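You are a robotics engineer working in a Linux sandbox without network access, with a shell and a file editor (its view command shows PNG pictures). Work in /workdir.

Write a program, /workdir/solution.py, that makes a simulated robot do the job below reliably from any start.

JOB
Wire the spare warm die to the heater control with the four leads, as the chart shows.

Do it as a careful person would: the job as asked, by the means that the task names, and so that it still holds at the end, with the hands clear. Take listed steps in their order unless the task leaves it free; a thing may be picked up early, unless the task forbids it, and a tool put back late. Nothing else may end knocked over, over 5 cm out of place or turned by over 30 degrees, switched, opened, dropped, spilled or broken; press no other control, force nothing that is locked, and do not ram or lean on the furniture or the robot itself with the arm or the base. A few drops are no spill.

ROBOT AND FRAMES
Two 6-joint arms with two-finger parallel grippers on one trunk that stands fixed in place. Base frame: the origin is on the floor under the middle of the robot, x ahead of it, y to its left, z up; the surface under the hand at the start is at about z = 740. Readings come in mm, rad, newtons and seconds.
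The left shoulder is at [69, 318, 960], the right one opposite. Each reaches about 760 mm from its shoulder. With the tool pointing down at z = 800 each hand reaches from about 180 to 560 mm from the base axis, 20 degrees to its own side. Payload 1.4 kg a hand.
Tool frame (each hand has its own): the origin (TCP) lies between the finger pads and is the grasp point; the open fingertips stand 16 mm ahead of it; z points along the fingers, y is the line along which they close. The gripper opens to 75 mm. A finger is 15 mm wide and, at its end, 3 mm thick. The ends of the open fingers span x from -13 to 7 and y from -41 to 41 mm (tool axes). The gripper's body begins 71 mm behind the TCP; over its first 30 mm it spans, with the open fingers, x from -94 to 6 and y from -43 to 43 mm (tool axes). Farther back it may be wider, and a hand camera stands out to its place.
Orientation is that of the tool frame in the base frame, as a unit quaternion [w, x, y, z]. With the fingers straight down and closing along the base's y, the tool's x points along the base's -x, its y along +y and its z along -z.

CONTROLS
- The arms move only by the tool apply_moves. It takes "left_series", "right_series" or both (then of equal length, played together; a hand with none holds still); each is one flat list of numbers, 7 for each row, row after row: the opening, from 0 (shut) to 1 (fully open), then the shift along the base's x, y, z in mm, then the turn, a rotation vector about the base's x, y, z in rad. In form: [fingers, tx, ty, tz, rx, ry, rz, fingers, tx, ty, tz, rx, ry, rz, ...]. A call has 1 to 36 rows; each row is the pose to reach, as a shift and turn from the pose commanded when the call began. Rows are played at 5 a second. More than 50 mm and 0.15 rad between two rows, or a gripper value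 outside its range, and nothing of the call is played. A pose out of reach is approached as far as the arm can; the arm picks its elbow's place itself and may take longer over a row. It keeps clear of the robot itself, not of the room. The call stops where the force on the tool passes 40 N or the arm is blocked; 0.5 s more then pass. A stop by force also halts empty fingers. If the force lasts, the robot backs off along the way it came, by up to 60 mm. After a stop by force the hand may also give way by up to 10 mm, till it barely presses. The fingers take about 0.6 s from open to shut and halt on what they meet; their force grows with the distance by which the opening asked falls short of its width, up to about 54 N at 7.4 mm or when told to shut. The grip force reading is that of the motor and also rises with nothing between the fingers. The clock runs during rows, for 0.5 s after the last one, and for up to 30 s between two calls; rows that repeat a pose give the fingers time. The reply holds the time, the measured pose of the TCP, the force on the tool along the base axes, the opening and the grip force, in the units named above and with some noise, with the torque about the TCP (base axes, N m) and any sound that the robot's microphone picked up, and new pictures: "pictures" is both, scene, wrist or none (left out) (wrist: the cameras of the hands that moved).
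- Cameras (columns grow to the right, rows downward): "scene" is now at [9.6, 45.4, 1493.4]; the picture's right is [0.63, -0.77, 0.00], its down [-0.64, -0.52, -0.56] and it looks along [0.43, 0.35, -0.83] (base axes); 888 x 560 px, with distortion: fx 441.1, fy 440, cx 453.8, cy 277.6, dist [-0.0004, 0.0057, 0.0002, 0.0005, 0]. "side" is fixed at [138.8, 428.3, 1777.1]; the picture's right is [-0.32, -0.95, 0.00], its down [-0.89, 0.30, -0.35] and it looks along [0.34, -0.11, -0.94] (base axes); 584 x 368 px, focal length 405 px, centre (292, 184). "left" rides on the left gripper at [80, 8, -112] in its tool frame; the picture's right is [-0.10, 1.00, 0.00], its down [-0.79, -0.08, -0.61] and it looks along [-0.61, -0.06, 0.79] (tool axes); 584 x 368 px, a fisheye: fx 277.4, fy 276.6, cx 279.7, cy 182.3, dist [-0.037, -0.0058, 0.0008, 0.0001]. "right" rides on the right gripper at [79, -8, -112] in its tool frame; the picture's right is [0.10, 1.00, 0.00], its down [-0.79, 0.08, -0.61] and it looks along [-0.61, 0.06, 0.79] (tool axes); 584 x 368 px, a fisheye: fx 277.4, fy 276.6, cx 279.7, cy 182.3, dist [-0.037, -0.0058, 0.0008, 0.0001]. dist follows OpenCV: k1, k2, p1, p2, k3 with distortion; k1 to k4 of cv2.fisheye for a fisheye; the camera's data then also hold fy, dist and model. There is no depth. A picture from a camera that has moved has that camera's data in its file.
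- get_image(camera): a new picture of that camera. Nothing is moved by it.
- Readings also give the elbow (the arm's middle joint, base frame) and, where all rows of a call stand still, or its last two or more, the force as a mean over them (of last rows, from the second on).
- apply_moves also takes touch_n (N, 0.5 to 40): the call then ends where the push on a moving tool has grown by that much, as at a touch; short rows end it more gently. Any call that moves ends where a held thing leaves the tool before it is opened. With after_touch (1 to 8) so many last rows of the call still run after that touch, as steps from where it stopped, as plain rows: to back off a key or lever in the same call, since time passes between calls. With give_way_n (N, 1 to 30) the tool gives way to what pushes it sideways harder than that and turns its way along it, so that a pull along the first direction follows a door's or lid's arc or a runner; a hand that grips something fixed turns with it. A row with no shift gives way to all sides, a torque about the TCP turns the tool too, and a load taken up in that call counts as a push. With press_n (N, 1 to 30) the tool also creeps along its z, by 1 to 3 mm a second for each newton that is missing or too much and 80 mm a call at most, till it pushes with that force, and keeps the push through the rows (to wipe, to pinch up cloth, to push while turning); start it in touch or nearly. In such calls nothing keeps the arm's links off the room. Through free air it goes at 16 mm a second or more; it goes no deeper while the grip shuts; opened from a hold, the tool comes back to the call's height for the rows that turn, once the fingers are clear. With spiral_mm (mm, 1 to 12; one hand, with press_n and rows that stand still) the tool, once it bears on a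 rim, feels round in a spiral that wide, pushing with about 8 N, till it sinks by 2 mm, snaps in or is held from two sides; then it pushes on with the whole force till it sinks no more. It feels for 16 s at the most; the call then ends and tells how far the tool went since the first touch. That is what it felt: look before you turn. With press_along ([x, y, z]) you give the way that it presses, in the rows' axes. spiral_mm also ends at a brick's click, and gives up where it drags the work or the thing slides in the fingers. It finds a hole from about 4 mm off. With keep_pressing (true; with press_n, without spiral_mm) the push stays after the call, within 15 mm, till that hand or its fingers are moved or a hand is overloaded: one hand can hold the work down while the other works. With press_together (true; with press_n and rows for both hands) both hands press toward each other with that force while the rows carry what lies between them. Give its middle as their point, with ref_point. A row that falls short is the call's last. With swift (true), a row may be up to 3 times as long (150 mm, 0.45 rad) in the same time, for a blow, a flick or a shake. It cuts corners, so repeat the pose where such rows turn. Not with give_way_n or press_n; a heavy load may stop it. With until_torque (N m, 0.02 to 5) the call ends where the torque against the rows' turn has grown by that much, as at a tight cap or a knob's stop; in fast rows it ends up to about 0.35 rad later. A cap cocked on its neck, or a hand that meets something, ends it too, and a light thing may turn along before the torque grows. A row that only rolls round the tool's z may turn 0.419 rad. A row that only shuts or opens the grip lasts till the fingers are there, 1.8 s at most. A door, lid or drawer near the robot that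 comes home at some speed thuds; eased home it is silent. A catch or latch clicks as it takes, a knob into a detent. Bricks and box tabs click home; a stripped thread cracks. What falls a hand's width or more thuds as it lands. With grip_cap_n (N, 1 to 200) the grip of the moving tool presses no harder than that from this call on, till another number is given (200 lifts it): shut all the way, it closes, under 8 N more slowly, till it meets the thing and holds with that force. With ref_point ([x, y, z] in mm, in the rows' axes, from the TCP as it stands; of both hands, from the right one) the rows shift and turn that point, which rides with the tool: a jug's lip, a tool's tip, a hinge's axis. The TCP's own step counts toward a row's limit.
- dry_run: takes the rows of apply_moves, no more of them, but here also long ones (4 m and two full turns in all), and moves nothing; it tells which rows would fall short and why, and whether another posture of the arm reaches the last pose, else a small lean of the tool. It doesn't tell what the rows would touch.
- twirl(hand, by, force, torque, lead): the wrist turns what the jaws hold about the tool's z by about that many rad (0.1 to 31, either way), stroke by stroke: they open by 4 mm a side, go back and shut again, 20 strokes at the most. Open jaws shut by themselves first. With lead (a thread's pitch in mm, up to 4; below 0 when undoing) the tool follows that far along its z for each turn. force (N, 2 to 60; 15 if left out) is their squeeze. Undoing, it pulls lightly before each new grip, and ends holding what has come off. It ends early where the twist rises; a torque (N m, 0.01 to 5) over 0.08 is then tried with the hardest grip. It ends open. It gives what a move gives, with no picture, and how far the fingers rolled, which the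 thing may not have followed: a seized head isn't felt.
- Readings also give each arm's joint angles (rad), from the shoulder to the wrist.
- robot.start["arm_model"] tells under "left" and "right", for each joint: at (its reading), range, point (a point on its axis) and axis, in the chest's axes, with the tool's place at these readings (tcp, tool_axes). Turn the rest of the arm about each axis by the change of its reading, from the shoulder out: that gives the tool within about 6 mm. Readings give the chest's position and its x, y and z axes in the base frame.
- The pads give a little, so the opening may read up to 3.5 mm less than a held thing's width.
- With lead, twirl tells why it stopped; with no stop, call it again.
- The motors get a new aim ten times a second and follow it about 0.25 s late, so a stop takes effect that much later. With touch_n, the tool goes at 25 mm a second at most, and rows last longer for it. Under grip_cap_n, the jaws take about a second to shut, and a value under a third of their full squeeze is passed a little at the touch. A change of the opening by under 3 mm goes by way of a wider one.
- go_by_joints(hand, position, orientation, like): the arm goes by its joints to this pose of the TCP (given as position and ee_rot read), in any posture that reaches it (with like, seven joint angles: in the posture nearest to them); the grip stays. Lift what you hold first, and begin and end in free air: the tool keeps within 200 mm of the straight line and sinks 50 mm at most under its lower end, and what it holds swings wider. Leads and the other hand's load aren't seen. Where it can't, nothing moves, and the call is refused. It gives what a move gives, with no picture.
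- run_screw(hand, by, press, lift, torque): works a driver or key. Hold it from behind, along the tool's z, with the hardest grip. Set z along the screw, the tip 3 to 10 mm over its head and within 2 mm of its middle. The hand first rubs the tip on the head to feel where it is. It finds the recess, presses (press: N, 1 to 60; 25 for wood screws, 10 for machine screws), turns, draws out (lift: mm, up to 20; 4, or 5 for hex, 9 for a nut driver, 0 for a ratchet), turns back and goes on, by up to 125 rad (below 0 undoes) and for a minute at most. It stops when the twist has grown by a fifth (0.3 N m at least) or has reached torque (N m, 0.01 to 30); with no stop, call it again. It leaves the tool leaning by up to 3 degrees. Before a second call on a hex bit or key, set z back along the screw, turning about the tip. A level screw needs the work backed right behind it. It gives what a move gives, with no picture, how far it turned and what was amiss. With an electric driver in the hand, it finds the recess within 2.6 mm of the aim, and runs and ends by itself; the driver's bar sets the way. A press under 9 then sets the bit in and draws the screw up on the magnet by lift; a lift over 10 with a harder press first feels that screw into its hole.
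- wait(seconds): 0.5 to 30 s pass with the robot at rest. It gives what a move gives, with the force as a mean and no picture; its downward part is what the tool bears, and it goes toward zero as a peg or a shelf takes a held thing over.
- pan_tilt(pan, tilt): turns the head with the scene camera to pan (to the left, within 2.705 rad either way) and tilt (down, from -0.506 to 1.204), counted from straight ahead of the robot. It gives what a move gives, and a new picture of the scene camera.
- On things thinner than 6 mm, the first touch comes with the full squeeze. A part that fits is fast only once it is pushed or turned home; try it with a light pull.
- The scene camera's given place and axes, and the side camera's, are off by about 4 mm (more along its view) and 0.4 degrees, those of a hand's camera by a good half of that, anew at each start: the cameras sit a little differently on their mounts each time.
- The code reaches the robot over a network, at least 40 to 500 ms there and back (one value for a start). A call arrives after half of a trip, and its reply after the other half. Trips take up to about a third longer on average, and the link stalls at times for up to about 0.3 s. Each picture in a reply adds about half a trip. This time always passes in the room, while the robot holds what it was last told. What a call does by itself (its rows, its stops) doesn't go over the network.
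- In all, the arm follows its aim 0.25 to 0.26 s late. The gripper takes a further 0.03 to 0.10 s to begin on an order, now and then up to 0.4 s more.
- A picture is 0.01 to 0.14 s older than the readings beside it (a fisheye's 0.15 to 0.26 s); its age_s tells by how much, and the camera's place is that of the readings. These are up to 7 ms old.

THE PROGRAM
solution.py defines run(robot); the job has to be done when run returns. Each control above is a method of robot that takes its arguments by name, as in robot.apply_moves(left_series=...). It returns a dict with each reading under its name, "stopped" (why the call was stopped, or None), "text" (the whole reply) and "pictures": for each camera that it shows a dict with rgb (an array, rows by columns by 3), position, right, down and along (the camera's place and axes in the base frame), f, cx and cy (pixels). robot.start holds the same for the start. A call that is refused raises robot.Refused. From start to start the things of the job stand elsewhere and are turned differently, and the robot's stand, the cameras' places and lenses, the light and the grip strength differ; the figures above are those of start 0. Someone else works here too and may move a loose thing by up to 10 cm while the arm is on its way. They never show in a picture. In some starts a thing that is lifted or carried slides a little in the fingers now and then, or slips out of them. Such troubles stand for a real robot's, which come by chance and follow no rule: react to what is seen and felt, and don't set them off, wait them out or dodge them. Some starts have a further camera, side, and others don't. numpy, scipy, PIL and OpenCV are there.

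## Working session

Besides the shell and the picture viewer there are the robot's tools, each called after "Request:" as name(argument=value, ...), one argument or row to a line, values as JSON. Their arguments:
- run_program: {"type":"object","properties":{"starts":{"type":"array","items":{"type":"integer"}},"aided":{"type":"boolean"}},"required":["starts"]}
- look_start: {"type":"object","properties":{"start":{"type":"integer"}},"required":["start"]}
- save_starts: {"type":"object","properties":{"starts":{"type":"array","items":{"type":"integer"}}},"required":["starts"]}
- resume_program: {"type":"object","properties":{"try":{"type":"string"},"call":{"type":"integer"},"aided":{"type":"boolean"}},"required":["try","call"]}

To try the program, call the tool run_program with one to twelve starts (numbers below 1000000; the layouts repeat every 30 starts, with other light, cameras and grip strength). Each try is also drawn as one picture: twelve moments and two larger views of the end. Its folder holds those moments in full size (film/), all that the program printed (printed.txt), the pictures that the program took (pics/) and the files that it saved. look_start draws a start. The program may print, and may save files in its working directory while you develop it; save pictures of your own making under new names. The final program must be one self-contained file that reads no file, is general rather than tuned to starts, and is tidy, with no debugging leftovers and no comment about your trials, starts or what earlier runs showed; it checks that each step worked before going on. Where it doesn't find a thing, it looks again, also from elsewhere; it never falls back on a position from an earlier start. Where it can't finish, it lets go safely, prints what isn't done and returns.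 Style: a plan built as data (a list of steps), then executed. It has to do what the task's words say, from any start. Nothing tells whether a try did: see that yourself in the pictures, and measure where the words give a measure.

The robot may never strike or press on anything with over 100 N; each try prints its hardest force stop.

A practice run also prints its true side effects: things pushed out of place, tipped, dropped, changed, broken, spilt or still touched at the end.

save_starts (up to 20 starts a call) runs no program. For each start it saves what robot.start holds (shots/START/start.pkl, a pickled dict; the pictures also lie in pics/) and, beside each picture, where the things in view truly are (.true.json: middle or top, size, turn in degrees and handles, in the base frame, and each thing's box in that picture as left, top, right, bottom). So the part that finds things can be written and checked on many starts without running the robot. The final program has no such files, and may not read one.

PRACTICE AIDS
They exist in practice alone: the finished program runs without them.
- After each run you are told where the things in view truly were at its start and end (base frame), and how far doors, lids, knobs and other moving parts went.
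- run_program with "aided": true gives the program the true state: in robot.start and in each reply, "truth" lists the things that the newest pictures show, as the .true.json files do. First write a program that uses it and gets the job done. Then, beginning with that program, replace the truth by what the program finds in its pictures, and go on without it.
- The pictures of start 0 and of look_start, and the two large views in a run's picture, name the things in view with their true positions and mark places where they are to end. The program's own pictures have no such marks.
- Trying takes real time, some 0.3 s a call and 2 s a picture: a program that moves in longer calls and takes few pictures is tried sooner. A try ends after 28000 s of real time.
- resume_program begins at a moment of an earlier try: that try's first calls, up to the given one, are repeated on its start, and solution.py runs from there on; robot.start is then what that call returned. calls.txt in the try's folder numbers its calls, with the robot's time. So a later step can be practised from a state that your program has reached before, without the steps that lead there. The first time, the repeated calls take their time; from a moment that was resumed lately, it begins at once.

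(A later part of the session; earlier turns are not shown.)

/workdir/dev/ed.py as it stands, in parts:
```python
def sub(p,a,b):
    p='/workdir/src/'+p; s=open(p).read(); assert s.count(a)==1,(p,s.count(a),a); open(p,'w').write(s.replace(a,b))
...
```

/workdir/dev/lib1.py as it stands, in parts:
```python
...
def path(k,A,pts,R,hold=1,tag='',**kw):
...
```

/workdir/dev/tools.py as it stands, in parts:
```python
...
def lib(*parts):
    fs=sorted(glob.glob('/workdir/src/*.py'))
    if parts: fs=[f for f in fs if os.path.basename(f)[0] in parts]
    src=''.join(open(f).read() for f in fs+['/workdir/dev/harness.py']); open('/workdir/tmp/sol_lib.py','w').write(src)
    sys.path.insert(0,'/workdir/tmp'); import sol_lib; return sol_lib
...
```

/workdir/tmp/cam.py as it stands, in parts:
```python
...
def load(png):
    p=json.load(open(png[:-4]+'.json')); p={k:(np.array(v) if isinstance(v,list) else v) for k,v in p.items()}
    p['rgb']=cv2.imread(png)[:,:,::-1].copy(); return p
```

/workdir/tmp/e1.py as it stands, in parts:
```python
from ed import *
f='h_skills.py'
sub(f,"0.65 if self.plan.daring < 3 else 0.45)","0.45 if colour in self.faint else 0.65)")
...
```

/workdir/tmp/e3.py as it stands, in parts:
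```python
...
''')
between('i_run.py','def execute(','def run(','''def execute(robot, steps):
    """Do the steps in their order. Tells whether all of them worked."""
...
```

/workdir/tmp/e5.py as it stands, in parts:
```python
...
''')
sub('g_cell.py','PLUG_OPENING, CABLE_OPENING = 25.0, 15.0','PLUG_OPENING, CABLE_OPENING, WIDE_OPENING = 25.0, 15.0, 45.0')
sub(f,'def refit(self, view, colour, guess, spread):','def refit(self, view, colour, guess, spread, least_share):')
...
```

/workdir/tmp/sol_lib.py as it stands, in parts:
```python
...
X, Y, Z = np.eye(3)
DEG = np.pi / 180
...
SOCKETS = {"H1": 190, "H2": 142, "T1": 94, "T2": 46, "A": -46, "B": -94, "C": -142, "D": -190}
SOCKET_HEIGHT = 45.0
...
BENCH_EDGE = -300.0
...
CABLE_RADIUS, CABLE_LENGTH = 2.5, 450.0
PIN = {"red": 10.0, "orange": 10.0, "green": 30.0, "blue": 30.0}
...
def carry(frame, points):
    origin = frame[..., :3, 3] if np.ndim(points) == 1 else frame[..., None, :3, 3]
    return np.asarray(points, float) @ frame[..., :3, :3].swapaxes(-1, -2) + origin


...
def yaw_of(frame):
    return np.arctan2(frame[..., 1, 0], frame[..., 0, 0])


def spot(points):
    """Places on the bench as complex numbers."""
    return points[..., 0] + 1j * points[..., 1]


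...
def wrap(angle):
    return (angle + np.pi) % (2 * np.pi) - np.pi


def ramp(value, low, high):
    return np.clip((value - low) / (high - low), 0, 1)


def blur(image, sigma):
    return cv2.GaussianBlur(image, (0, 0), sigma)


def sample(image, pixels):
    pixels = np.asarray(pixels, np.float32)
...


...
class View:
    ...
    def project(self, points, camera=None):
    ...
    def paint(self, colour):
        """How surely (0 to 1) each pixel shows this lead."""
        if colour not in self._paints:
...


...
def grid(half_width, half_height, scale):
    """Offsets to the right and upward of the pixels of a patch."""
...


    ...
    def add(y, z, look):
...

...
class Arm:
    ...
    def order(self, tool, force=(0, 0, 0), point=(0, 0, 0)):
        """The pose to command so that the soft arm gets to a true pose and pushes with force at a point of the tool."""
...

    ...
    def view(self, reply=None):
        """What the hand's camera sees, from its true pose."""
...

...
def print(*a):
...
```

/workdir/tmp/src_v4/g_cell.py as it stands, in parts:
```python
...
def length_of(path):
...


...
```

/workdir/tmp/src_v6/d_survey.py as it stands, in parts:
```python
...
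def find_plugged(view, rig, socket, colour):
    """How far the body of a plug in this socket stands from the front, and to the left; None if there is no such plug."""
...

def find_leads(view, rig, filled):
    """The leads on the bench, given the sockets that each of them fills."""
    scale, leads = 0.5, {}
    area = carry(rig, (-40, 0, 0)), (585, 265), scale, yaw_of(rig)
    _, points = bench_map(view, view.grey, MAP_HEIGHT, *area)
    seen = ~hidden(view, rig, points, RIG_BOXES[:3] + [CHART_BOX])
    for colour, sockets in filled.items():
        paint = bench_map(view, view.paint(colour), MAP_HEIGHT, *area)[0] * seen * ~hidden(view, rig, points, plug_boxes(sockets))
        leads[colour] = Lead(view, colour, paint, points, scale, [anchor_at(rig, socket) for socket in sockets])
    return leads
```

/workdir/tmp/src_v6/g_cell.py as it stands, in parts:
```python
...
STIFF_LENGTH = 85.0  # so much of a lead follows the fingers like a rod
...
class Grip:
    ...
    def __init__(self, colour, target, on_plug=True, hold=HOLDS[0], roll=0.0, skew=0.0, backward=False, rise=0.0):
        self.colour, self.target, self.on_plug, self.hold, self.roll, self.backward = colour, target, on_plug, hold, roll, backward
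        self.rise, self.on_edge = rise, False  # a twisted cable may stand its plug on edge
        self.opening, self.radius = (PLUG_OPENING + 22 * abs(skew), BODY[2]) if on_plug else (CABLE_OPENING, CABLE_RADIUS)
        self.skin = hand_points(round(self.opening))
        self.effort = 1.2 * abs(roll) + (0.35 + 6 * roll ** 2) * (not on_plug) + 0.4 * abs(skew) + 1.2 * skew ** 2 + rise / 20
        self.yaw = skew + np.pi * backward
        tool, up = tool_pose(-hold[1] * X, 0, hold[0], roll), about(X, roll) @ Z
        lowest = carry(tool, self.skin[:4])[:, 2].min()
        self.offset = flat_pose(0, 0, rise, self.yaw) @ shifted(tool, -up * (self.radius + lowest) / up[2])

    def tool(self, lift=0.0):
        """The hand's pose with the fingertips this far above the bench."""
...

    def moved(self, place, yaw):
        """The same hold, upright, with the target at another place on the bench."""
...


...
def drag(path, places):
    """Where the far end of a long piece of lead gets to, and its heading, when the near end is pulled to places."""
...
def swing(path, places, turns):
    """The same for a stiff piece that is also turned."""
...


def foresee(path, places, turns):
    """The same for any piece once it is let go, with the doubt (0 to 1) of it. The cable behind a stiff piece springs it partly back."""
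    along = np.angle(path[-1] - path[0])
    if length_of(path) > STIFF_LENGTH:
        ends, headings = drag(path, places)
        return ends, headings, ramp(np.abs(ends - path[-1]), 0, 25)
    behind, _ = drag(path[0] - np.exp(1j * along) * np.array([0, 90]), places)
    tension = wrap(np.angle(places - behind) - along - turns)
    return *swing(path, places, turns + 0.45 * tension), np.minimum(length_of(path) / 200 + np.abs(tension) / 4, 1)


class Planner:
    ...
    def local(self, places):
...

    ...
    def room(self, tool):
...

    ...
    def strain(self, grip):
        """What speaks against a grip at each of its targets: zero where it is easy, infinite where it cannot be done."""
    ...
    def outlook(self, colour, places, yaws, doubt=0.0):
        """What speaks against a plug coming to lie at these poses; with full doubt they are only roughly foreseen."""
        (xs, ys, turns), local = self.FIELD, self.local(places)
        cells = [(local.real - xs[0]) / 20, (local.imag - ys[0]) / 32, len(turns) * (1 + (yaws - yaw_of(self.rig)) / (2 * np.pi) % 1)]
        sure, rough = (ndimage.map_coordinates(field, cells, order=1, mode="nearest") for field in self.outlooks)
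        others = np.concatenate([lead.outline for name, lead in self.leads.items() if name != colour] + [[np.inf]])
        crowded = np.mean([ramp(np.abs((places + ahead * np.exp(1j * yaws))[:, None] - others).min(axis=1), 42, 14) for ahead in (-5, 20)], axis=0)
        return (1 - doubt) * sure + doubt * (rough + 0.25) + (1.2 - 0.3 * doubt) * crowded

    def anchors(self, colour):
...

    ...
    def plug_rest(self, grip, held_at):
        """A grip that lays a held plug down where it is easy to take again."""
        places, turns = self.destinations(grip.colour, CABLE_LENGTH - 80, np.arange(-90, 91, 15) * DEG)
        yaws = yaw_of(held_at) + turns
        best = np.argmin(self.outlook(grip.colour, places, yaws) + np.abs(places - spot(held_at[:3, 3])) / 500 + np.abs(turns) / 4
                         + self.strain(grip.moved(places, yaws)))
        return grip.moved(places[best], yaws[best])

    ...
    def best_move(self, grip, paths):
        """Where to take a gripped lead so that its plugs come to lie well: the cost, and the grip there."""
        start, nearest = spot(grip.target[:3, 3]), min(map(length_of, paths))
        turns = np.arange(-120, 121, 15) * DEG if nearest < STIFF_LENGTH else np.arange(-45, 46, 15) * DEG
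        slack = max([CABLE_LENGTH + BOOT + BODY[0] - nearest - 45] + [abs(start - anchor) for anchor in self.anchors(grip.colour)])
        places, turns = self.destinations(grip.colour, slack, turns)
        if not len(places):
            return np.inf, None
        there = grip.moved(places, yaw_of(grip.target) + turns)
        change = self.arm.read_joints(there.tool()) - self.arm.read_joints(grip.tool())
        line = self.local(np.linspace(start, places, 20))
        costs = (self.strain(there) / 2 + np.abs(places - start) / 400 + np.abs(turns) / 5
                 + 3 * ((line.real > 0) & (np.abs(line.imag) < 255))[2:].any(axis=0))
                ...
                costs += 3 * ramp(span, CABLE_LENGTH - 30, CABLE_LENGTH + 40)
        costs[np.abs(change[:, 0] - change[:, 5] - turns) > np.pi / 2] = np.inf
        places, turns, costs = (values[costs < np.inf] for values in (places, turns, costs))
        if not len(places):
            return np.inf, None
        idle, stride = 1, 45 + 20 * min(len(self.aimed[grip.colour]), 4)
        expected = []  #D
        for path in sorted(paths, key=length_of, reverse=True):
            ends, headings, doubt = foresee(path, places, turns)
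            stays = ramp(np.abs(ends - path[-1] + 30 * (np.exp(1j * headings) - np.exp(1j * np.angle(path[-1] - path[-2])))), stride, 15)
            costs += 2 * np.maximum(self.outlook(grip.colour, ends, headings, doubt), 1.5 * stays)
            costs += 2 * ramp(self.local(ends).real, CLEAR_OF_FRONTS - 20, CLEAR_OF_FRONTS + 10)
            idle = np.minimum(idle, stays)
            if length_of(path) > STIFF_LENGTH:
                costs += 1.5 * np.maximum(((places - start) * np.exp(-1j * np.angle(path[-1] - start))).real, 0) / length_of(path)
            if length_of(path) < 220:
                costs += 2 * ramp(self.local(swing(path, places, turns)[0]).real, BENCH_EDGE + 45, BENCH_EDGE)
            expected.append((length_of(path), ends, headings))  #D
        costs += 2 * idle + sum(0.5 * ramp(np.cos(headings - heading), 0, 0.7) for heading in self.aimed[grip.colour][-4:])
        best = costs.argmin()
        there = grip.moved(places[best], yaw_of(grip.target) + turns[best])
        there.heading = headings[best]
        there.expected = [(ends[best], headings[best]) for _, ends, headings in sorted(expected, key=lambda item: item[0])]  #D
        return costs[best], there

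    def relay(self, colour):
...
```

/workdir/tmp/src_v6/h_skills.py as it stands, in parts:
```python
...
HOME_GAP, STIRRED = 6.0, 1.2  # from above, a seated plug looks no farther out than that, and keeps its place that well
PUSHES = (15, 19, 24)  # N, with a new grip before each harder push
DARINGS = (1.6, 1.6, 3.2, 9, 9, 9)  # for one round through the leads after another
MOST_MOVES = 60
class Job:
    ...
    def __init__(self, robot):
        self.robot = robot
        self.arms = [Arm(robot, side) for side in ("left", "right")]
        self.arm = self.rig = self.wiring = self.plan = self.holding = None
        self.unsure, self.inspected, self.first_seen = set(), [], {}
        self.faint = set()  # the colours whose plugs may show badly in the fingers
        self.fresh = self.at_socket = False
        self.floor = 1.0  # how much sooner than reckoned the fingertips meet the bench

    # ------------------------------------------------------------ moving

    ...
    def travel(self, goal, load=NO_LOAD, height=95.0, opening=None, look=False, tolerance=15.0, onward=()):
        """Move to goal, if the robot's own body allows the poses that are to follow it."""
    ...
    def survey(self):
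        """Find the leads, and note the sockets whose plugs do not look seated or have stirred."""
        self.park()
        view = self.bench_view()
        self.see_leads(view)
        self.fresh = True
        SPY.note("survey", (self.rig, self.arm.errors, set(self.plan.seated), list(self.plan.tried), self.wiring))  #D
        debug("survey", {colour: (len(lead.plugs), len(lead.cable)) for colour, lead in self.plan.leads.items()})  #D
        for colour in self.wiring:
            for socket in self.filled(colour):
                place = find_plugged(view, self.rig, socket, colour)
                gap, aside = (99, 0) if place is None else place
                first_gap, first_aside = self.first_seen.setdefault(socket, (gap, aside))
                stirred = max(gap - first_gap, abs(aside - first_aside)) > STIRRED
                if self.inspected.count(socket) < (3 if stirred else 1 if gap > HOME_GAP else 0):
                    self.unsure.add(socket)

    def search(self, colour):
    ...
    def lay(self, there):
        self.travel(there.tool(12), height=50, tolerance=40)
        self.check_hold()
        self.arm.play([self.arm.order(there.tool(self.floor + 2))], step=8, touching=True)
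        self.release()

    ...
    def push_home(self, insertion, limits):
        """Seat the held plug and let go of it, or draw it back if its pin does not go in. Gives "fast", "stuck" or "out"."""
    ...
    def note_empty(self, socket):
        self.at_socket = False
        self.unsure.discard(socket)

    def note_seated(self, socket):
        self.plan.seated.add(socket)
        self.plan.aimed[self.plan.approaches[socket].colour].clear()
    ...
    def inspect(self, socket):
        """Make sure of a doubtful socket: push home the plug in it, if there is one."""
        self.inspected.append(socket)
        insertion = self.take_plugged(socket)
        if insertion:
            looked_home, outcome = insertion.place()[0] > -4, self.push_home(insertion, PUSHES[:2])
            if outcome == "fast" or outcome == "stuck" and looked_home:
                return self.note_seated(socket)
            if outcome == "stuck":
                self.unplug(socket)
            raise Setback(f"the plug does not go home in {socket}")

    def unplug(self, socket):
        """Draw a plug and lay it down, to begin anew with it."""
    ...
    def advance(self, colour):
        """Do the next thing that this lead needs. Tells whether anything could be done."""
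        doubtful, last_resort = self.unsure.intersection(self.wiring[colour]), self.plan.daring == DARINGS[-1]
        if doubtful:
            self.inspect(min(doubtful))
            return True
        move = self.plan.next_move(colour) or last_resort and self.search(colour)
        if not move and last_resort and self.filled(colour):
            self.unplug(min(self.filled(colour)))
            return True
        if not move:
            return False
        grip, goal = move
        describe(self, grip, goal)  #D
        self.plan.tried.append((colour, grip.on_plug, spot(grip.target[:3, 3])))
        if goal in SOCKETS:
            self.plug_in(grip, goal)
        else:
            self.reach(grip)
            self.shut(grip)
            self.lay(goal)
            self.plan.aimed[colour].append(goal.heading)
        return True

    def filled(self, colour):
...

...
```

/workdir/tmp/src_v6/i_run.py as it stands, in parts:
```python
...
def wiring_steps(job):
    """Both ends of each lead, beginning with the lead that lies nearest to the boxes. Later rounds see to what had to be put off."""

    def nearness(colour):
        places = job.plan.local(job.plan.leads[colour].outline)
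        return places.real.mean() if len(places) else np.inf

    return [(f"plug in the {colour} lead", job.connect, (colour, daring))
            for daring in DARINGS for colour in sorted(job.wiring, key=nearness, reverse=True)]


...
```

View /workdir/tmp/a.png

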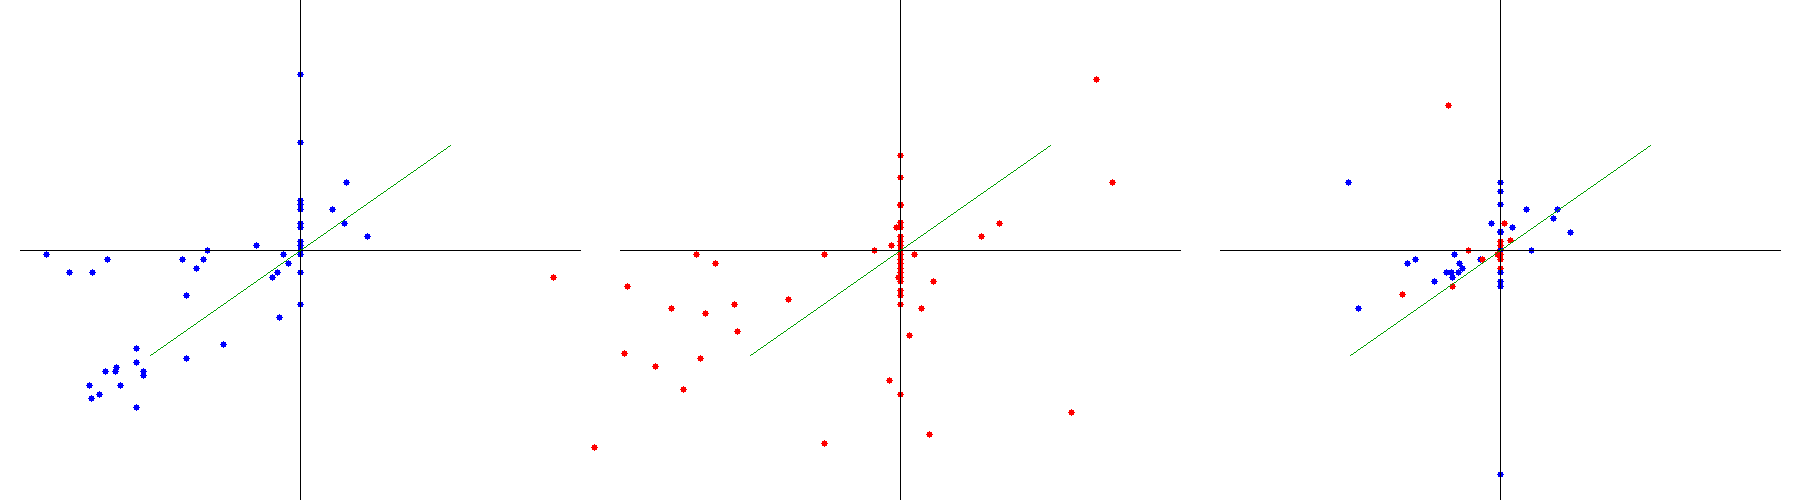

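```bash
cd /workdir; PYTHONPATH=dev python3 - <<'EOF'
from ed import *
# spring-back
sub('g_cell.py','''def foresee(path, places, turns):
    """The same for any piece once it is let go, with the doubt (0 to 1) of it. The cable behind a stiff piece springs it partly back."""
    along = np.angle(path[-1] - path[0])
    if length_of(path) > STIFF_LENGTH:
        ends, headings = drag(path, places)
        return ends, headings, ramp(np.abs(ends - path[-1]), 0, 25)
    behind, _ = drag(path[0] - np.exp(1j * along) * np.array([0, 90]), places)
    tension = wrap(np.angle(places - behind) - along - turns)
    return *swing(path, places, turns + 0.45 * tension), np.minimum(length_of(path) / 200 + np.abs(tension) / 4, 1)
''','''def foresee(path, places, turns, origin):
    """The same for any piece once it is let go, with the doubt of it; the lead's other end lies at origin.

    A stiff piece springs back if it is turned farther against the line from origin than the slack cable bends by itself.
    """
    if length_of(path) > STIFF_LENGTH:
        ends, headings = drag(path, places)
        return ends, headings, ramp(np.abs(ends - path[-1]), 0, 25)
    (ends, headings), line = swing(path, places, turns), np.angle(path[-1] - origin)
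    bend = wrap(np.angle(path[-1] - path[-2]) - line) + turns - wrap(np.angle(ends - origin) - line)
    free = np.interp(np.abs(ends - origin) / CABLE_LENGTH, (0.2, 0.6, 0.8, 1), (113, 75, 52, 20)) * DEG
    back = 0.6 * (np.clip(bend, -free, free) - bend)
    return ends + 70 * np.exp(1j * headings) * (np.exp(1j * back) - 1), headings + back, length_of(path) / 200 + 2 * np.abs(back)
''')
sub('g_cell.py','''with full doubt they are only roughly foreseen."""''','''with a doubt of 1 or more they are only roughly foreseen."""''')
sub('g_cell.py','''        return (1 - doubt) * sure + doubt * (rough + 0.25) + (1.2 - 0.3 * doubt) * crowded''','''        vague = np.minimum(doubt, 1)
        return (1 - vague) * sure + vague * rough + 0.25 * doubt + (1.2 - 0.3 * vague) * crowded''')
sub('g_cell.py','''        yaws = yaw_of(held_at) + turns
        best = np.argmin(self.outlook(grip.colour, places, yaws) + np.abs(places - spot(held_at[:3, 3])) / 500 + np.abs(turns) / 4
                         + self.strain(grip.moved(places, yaws)))
''','''        yaws, path = yaw_of(held_at) + turns, spot(carry(held_at, [0 * X, X]))
        origin = min(self.anchors(grip.colour) + [self.leads[grip.colour].outline.mean()], key=lambda place: -self.local(place).real)
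        best = np.argmin(self.outlook(grip.colour, *foresee(path, places, turns, origin)) + np.abs(places - path[0]) / 500 + np.abs(turns) / 4
                         + self.strain(grip.moved(places, yaws)))
''')
sub('g_cell.py','''        origin = min(self.anchors(grip.colour) + [self.leads[grip.colour].outline.mean()], key=lambda place: -self.local(place).real)
''','''        origin, *_ = *self.anchors(grip.colour), spot(carry(self.rig, -150 * X))
''')
sub('g_cell.py','''            ends, headings, doubt = foresee(path, places, turns)
''','''            origin, *_ = *anchors, *(other[-1] for other in paths if other is not path), start
            ends, headings, doubt = foresee(path, places, turns, origin)
''')
sub('g_cell.py','''        start, nearest = spot(grip.target[:3, 3]), min(map(length_of, paths))
''','''        start, nearest, anchors = spot(grip.target[:3, 3]), min(map(length_of, paths)), self.anchors(grip.colour)
''')
sub('g_cell.py','''[abs(start - anchor) for anchor in self.anchors(grip.colour)])''','''[abs(start - anchor) for anchor in anchors])''')
# hoist
sub('g_cell.py','''        there.heading = headings[best]
''','''        there.heading = headings[best]
        if min(self.local(path[-1]).real for path in paths) < BENCH_EDGE - 20:
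            there.hoist = SOCKET_HEIGHT + np.sqrt(min([140 ** 2] + [slack ** 2 - abs(places[best] - anchor) ** 2 for anchor in anchors]))
''')
sub('g_cell.py','''        self.opening, self.radius = (PLUG''','''        self.heading, self.hoist = None, 0.0  # in laying down: which way the plug is meant to point; the lift that gets it over the bench's edge
        self.opening, self.radius = (PLUG''')
sub('h_skills.py','''        self.travel(there.tool(12), height=50, tolerance=40)
''','''        lifts = [lift for lift in np.arange(60, there.hoist, 15) if self.plan.room(there.tool(lift)) > 0.05]
        for lift in lifts[-1:] + [12]:
            self.travel(there.tool(lift), height=50, tolerance=40)
''')
# crossed sockets
sub('d_survey.py','''def find_leads(''','''def cable_across(view, rig, socket, colour):
    """The colour of another lead whose cable lies across the socket for this one; None if there is none."""
    right, up = grid(12, 11, 0.5)
    pixels = view.project(carry(rig, np.stack([0 * up - 3, SOCKETS[socket] - right, SOCKET_HEIGHT + up], axis=-1)))
    return next((other for other in PIN if other != colour and sample(blur(view.paint(other), 0.7), pixels).max() > 0.8), None)


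def find_leads(''')
sub('h_skills.py','''        for colour in self.wiring:
            for socket in self.filled(colour):
                place = find_plugged(view, self.rig, socket, colour)
                gap, aside = (99, 0) if place is None else place
                first_gap, first_aside = self.first_seen.setdefault(socket, (gap, aside))
                stirred = max(gap - first_gap, abs(aside - first_aside)) > STIRRED
                if self.inspected.count(socket) < (3 if stirred else 1 if gap > HOME_GAP else 0):
                    self.unsure.add(socket)
''','''        self.crossed = {socket: other for colour in self.wiring for socket in self.wiring[colour]
                        if self.cleared.count(socket) < 4 and (other := cable_across(view, self.rig, socket, colour))}
        for colour in self.wiring:
            for socket in self.filled(colour):
                place = find_plugged(view, self.rig, socket, colour)
                gap, aside = (99, 0) if place is None else place
                first_gap, first_aside = self.first_seen.setdefault(socket, (gap, aside))
                stirred = max(gap - first_gap, abs(aside - first_aside)) > STIRRED
                pinches = socket in self.crossed and gap > np.median([seen for seen, _ in self.first_seen.values()]) + 2.5
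                if pinches or self.inspected.count(socket) < (3 if stirred else 1 if gap > HOME_GAP else 0):
                    self.unsure.add(socket)
''')
sub('h_skills.py','''"""Find the leads, and note the sockets whose plugs do not look seated or have stirred."""''','''"""Find the leads. Note the sockets with a cable across them, and those whose plugs do not look seated or have stirred."""''')
sub('h_skills.py','''        self.unsure, self.inspected, self.first_seen = set(), [], {}
''','''        self.unsure, self.inspected, self.first_seen = set(), [], {}
        self.crossed, self.cleared = {}, []
''')
sub('h_skills.py','''        if doubtful:
            self.inspect(min(doubtful))
            return True
''','''        for socket in set(self.wiring[colour]).intersection(self.crossed) - self.filled(colour):
            in_the_way = doubtful & {socket} or self.filled(self.crossed[socket])  # a plug that pinches the cable, or the cable's own plugs
            if in_the_way:
                self.cleared.append(socket)
                self.unplug(min(in_the_way, key=lambda name: abs(SOCKETS[name] - SOCKETS[socket])))
                return True
        if doubtful:
            self.inspect(min(doubtful))
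            return True
''')
# inspection of a plug that is still in its catch
sub('h_skills.py','''            looked_home, outcome = insertion.place()[0] > -4, self.push_home(insertion, PUSHES[:2])
            if outcome == "fast" or outcome == "stuck" and looked_home:
''','''            in_catch = insertion.place()[0] > (-7 if socket in self.first_seen else -4)  # then it does not snap again
            outcome = self.push_home(insertion, PUSHES[:2])
            if outcome == "fast" or outcome == "stuck" and in_catch:
''')
sub('h_skills.py','''        self.unsure.discard(socket)
        self.first_seen.pop(socket, None)
''','''        self.unsure.discard(socket)
        if self.arm.snapped:
            self.first_seen.pop(socket, None)
''')
sub('h_skills.py','''        self.at_socket = False
        self.unsure.discard(socket)
''','''        self.at_socket = False
        self.unsure.discard(socket)
        self.first_seen.pop(socket, None)
''')
sub('h_skills.py','''DARINGS = (1.6, 1.6, 3.2, 9, 9, 9)''','''DARINGS = (1.6, 3.2, 9, 9, 9)''')
sub('i_run.py','''    return [(f"plug in the {colour} lead", job.connect, (colour, daring))
            for daring in DARINGS for colour in sorted(job.wiring, key=nearness, reverse=True)]
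''','''    order = sorted(job.wiring, key=nearness, reverse=True)
    rounds = [(order[last::-1], DARINGS[0]) for last in range(len(order))] + [(order, daring) for daring in DARINGS]
    return [(f"plug in the {colour} lead", job.connect, (colour, daring)) for colours, daring in rounds for colour in colours]
''')
sub('i_run.py','''"""Both ends of each lead, beginning with the lead that lies nearest to the boxes. Later rounds see to what had to be put off."""''','''"""Both ends of each lead, the one nearest to the boxes first. What is put off is tried again after each lead, and in later rounds."""''')
EOF
python3 dev/replan.py 038_start135 424:o 446:o 144:r 163:r 265:b 038_start144 469:o 492:o 159:g 038_start139 438:o 485:o 534:o 247:r 036_start114 282:r 302:r 575:o
```

```text
(no output)
```

View /workdir/tmp/a.png

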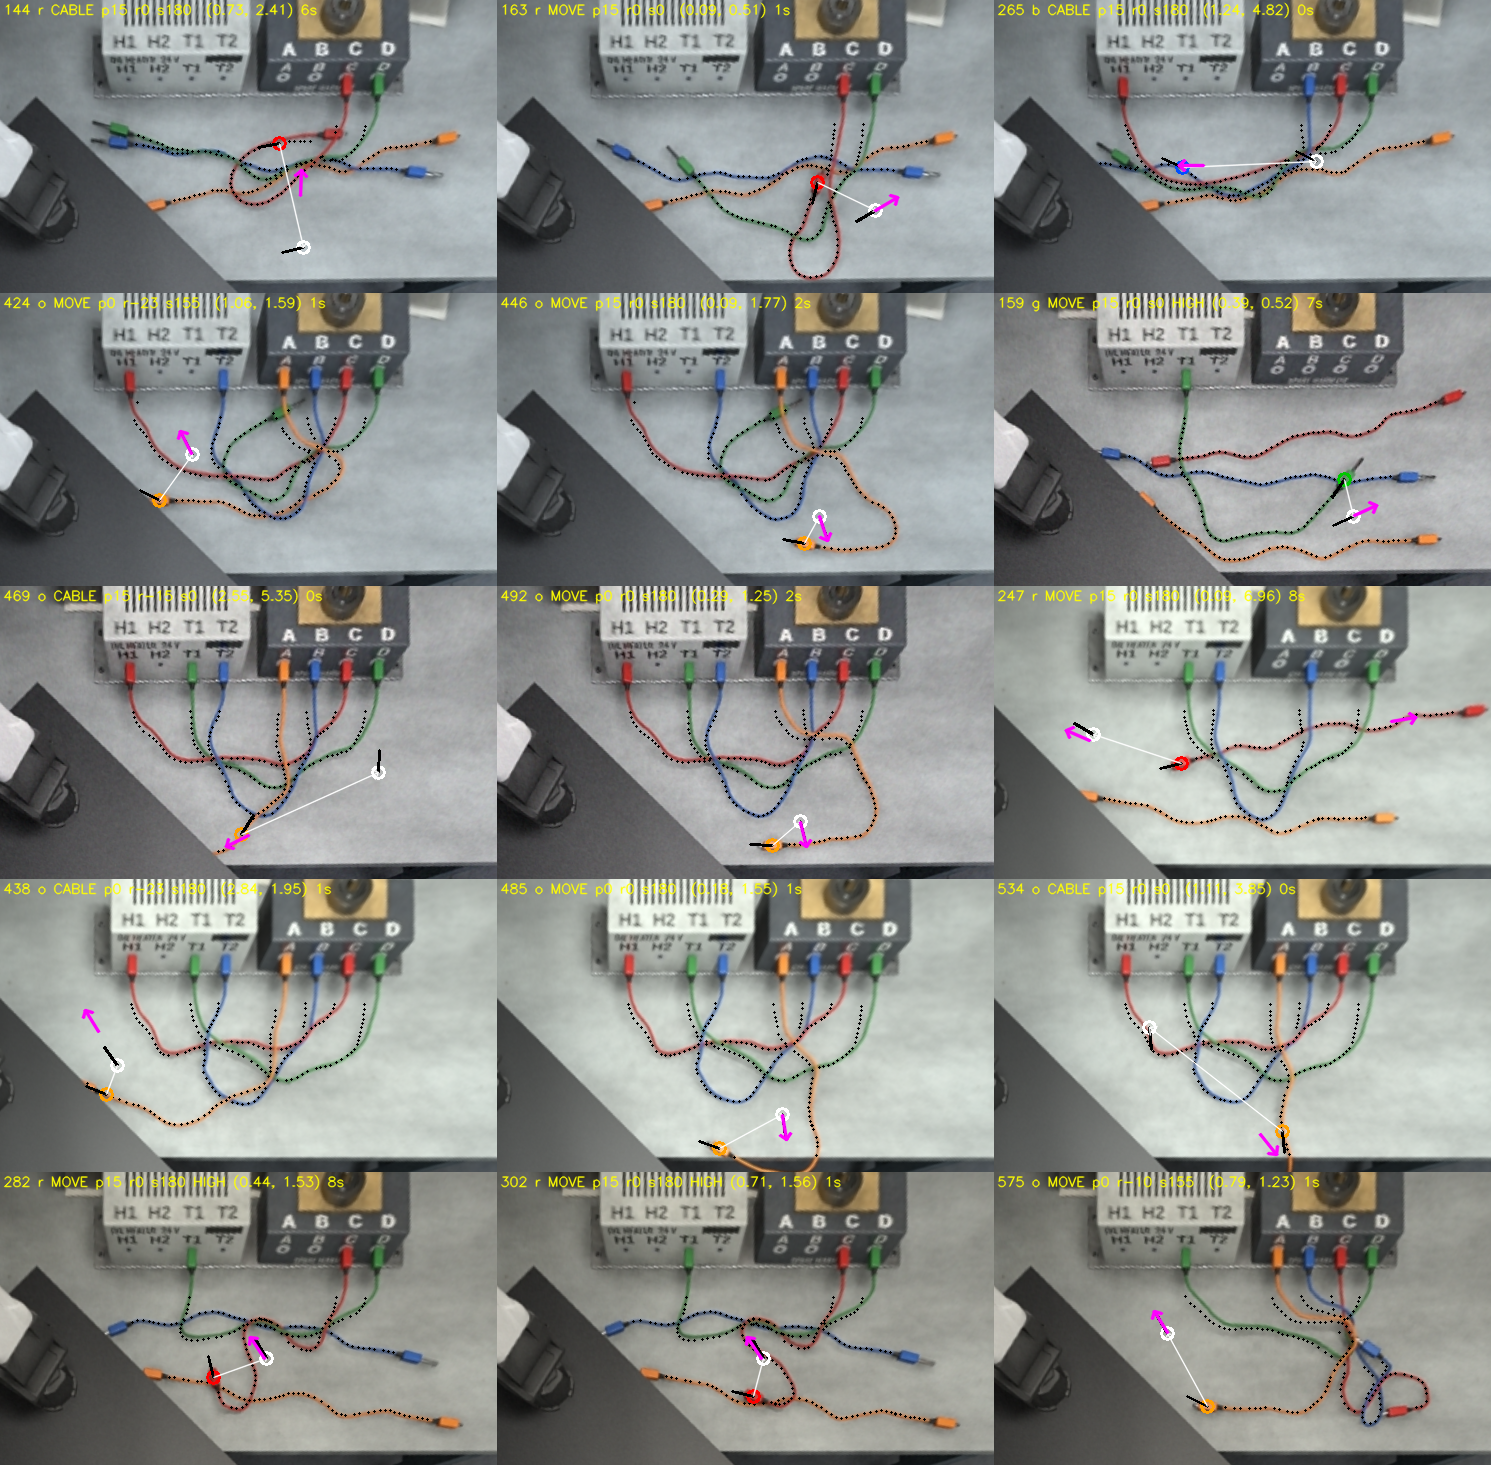

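```bash
cd /workdir; cat > tmp/m4.py <<'EOF'
import sys; sys.path.insert(0,'dev')
from tools import *
S=lib(); DEG=S.DEG; wrap=S.wrap
res=pickle.load(open('tmp/m1.pkl','rb')); Z=lambda p:p[0]+1j*p[1]; rows=[]
for m in res:
    a,b=m['a'],m['b']; turn=wrap((b[2]-a[2])*DEG)
    if not m['before'] or not m['after']: continue
    own=min(m['before'],key=lambda p:abs(Z(p)-Z(a)))
    if abs(Z(own)-Z(a))>85 or np.min(m['lens'])>85: continue
    if m['seated']: A=-40+1j*S.SOCKETS[m['seated'][0]]
    elif len(m['before'])==2: A=Z(max(m['before'],key=lambda p:abs(Z(p)-Z(a))))
    else: continue
    end=Z(b)+(Z(own)-Z(a))*np.exp(1j*turn); h=own[2]*DEG+turn
    af=min(m['after'],key=lambda p:abs(Z(p)-end))
    if abs(Z(af)-end)>200: continue
    now=wrap(own[2]*DEG-np.angle(Z(own)-A)); bend=now+turn-wrap(np.angle(A-end)-np.angle(A-Z(own)))
    free=np.interp(abs(end-A)/450,(.2,.6,.8,1),(113,75,52,20))
    rows.append((now/DEG,bend/DEG,free,wrap(af[2]*DEG-h)/DEG,abs(Z(af)-end),abs(end-A),m['kind']=='CABLE',len(m['seated'])))
R=np.array(rows); now,bend,free,dh=R[:,:4].T
for tol in (999,100,80,60,40,20):
    lo=np.where(now>45,np.maximum(free-tol,-free),-free); hi=np.where(now<-45,np.minimum(tol-free,free),free)
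    e=np.clip(bend,lo,hi)-bend
    print(tol,[round(np.mean(np.abs(dh-k*e)),1) for k in (0,.4,.5,.6,.7)])
s=(abs(bend)<free-30)&(R[:,5]<280); print(R[s].round())
EOF
python3 tmp/m4.py
```

```text
999 [31.6, 26.1, 26.4, 27.4, 29.3]
100 [31.6, 26.1, 26.4, 27.3, 29.2]
80 [31.6, 26.1, 26.4, 27.3, 29.1]
60 [31.6, 26.0, 26.2, 27.2, 29.1]
40 [31.6, 25.9, 26.2, 27.3, 29.3]
20 [31.6, 25.9, 26.3, 27.4, 29.5]
[[  65.   46.   98.   12.   24.  163.    1.    1.]
 [  -5.   52.   91.   -9.   54.  194.    1.    1.]
 [ -39.   31.   86.  -45.   13.  216.    0.    0.]
 [  53.   -1.   86.   15.   10.  216.    0.    1.]
 [ -19.   -5.   92. -117.   40.  188.    0.    1.]
 [  66.   -1.   98.  -27.   58.  161.    0.    1.]
 [ -17.  -33.   81.  -30.   14.  242.    1.    1.]
 [ -84.  -11.   99.  -15.    4.  154.    0.    1.]
 [-116.   18.   90.  -30.   44.  197.    0.    1.]
 [-112.  -32.   90.  -72.    7.  201.    0.    1.]
 [-104.  -33.   85.  -63.   29.  225.    1.    1.]
 [   2.   13.   83.   -3.    1.  232.    0.    1.]
 [   3.  -14.   90.  150.   16.  197.    0.    0.]
 [-111.  -34.   77.  -48.   43.  263.    1.    1.]]
```

```bash
cd /workdir; ls src dev; wc -l src/*.py; cat dev/mk.sh
```

```text
dev:
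e1.py
e2.py
e3.py
e4.py
e5.py
ed.py
harness.py
lib0.py
lib1.py
maps.py
mk.sh
replan.py
seg
sum.py
tools.py
x1.py
x2.py
x3.py
x4.py
x5.py
x6.py

src:
a_core.py
b_fronts.py
c_plugs.py
d_survey.py
d_tchart.py
e_kin.py
f_arm.py
g_cell.py
g_tinsert.py
h_skills.py
i_run.py
  192 src/a_core.py
  119 src/b_fronts.py
   99 src/c_plugs.py
  179 src/d_survey.py
   47 src/d_tchart.py
   62 src/e_kin.py
  149 src/f_arm.py
  404 src/g_cell.py
   75 src/g_tinsert.py
  441 src/h_skills.py
   38 src/i_run.py
 1805 total
#!/bin/bash
# mk.sh [experiment.py]: build solution.py with the dev harness
cd /workdir; cat src/*.py $1 dev/harness.py > solution.py; python3 -m py_compile solution.py && echo built
```

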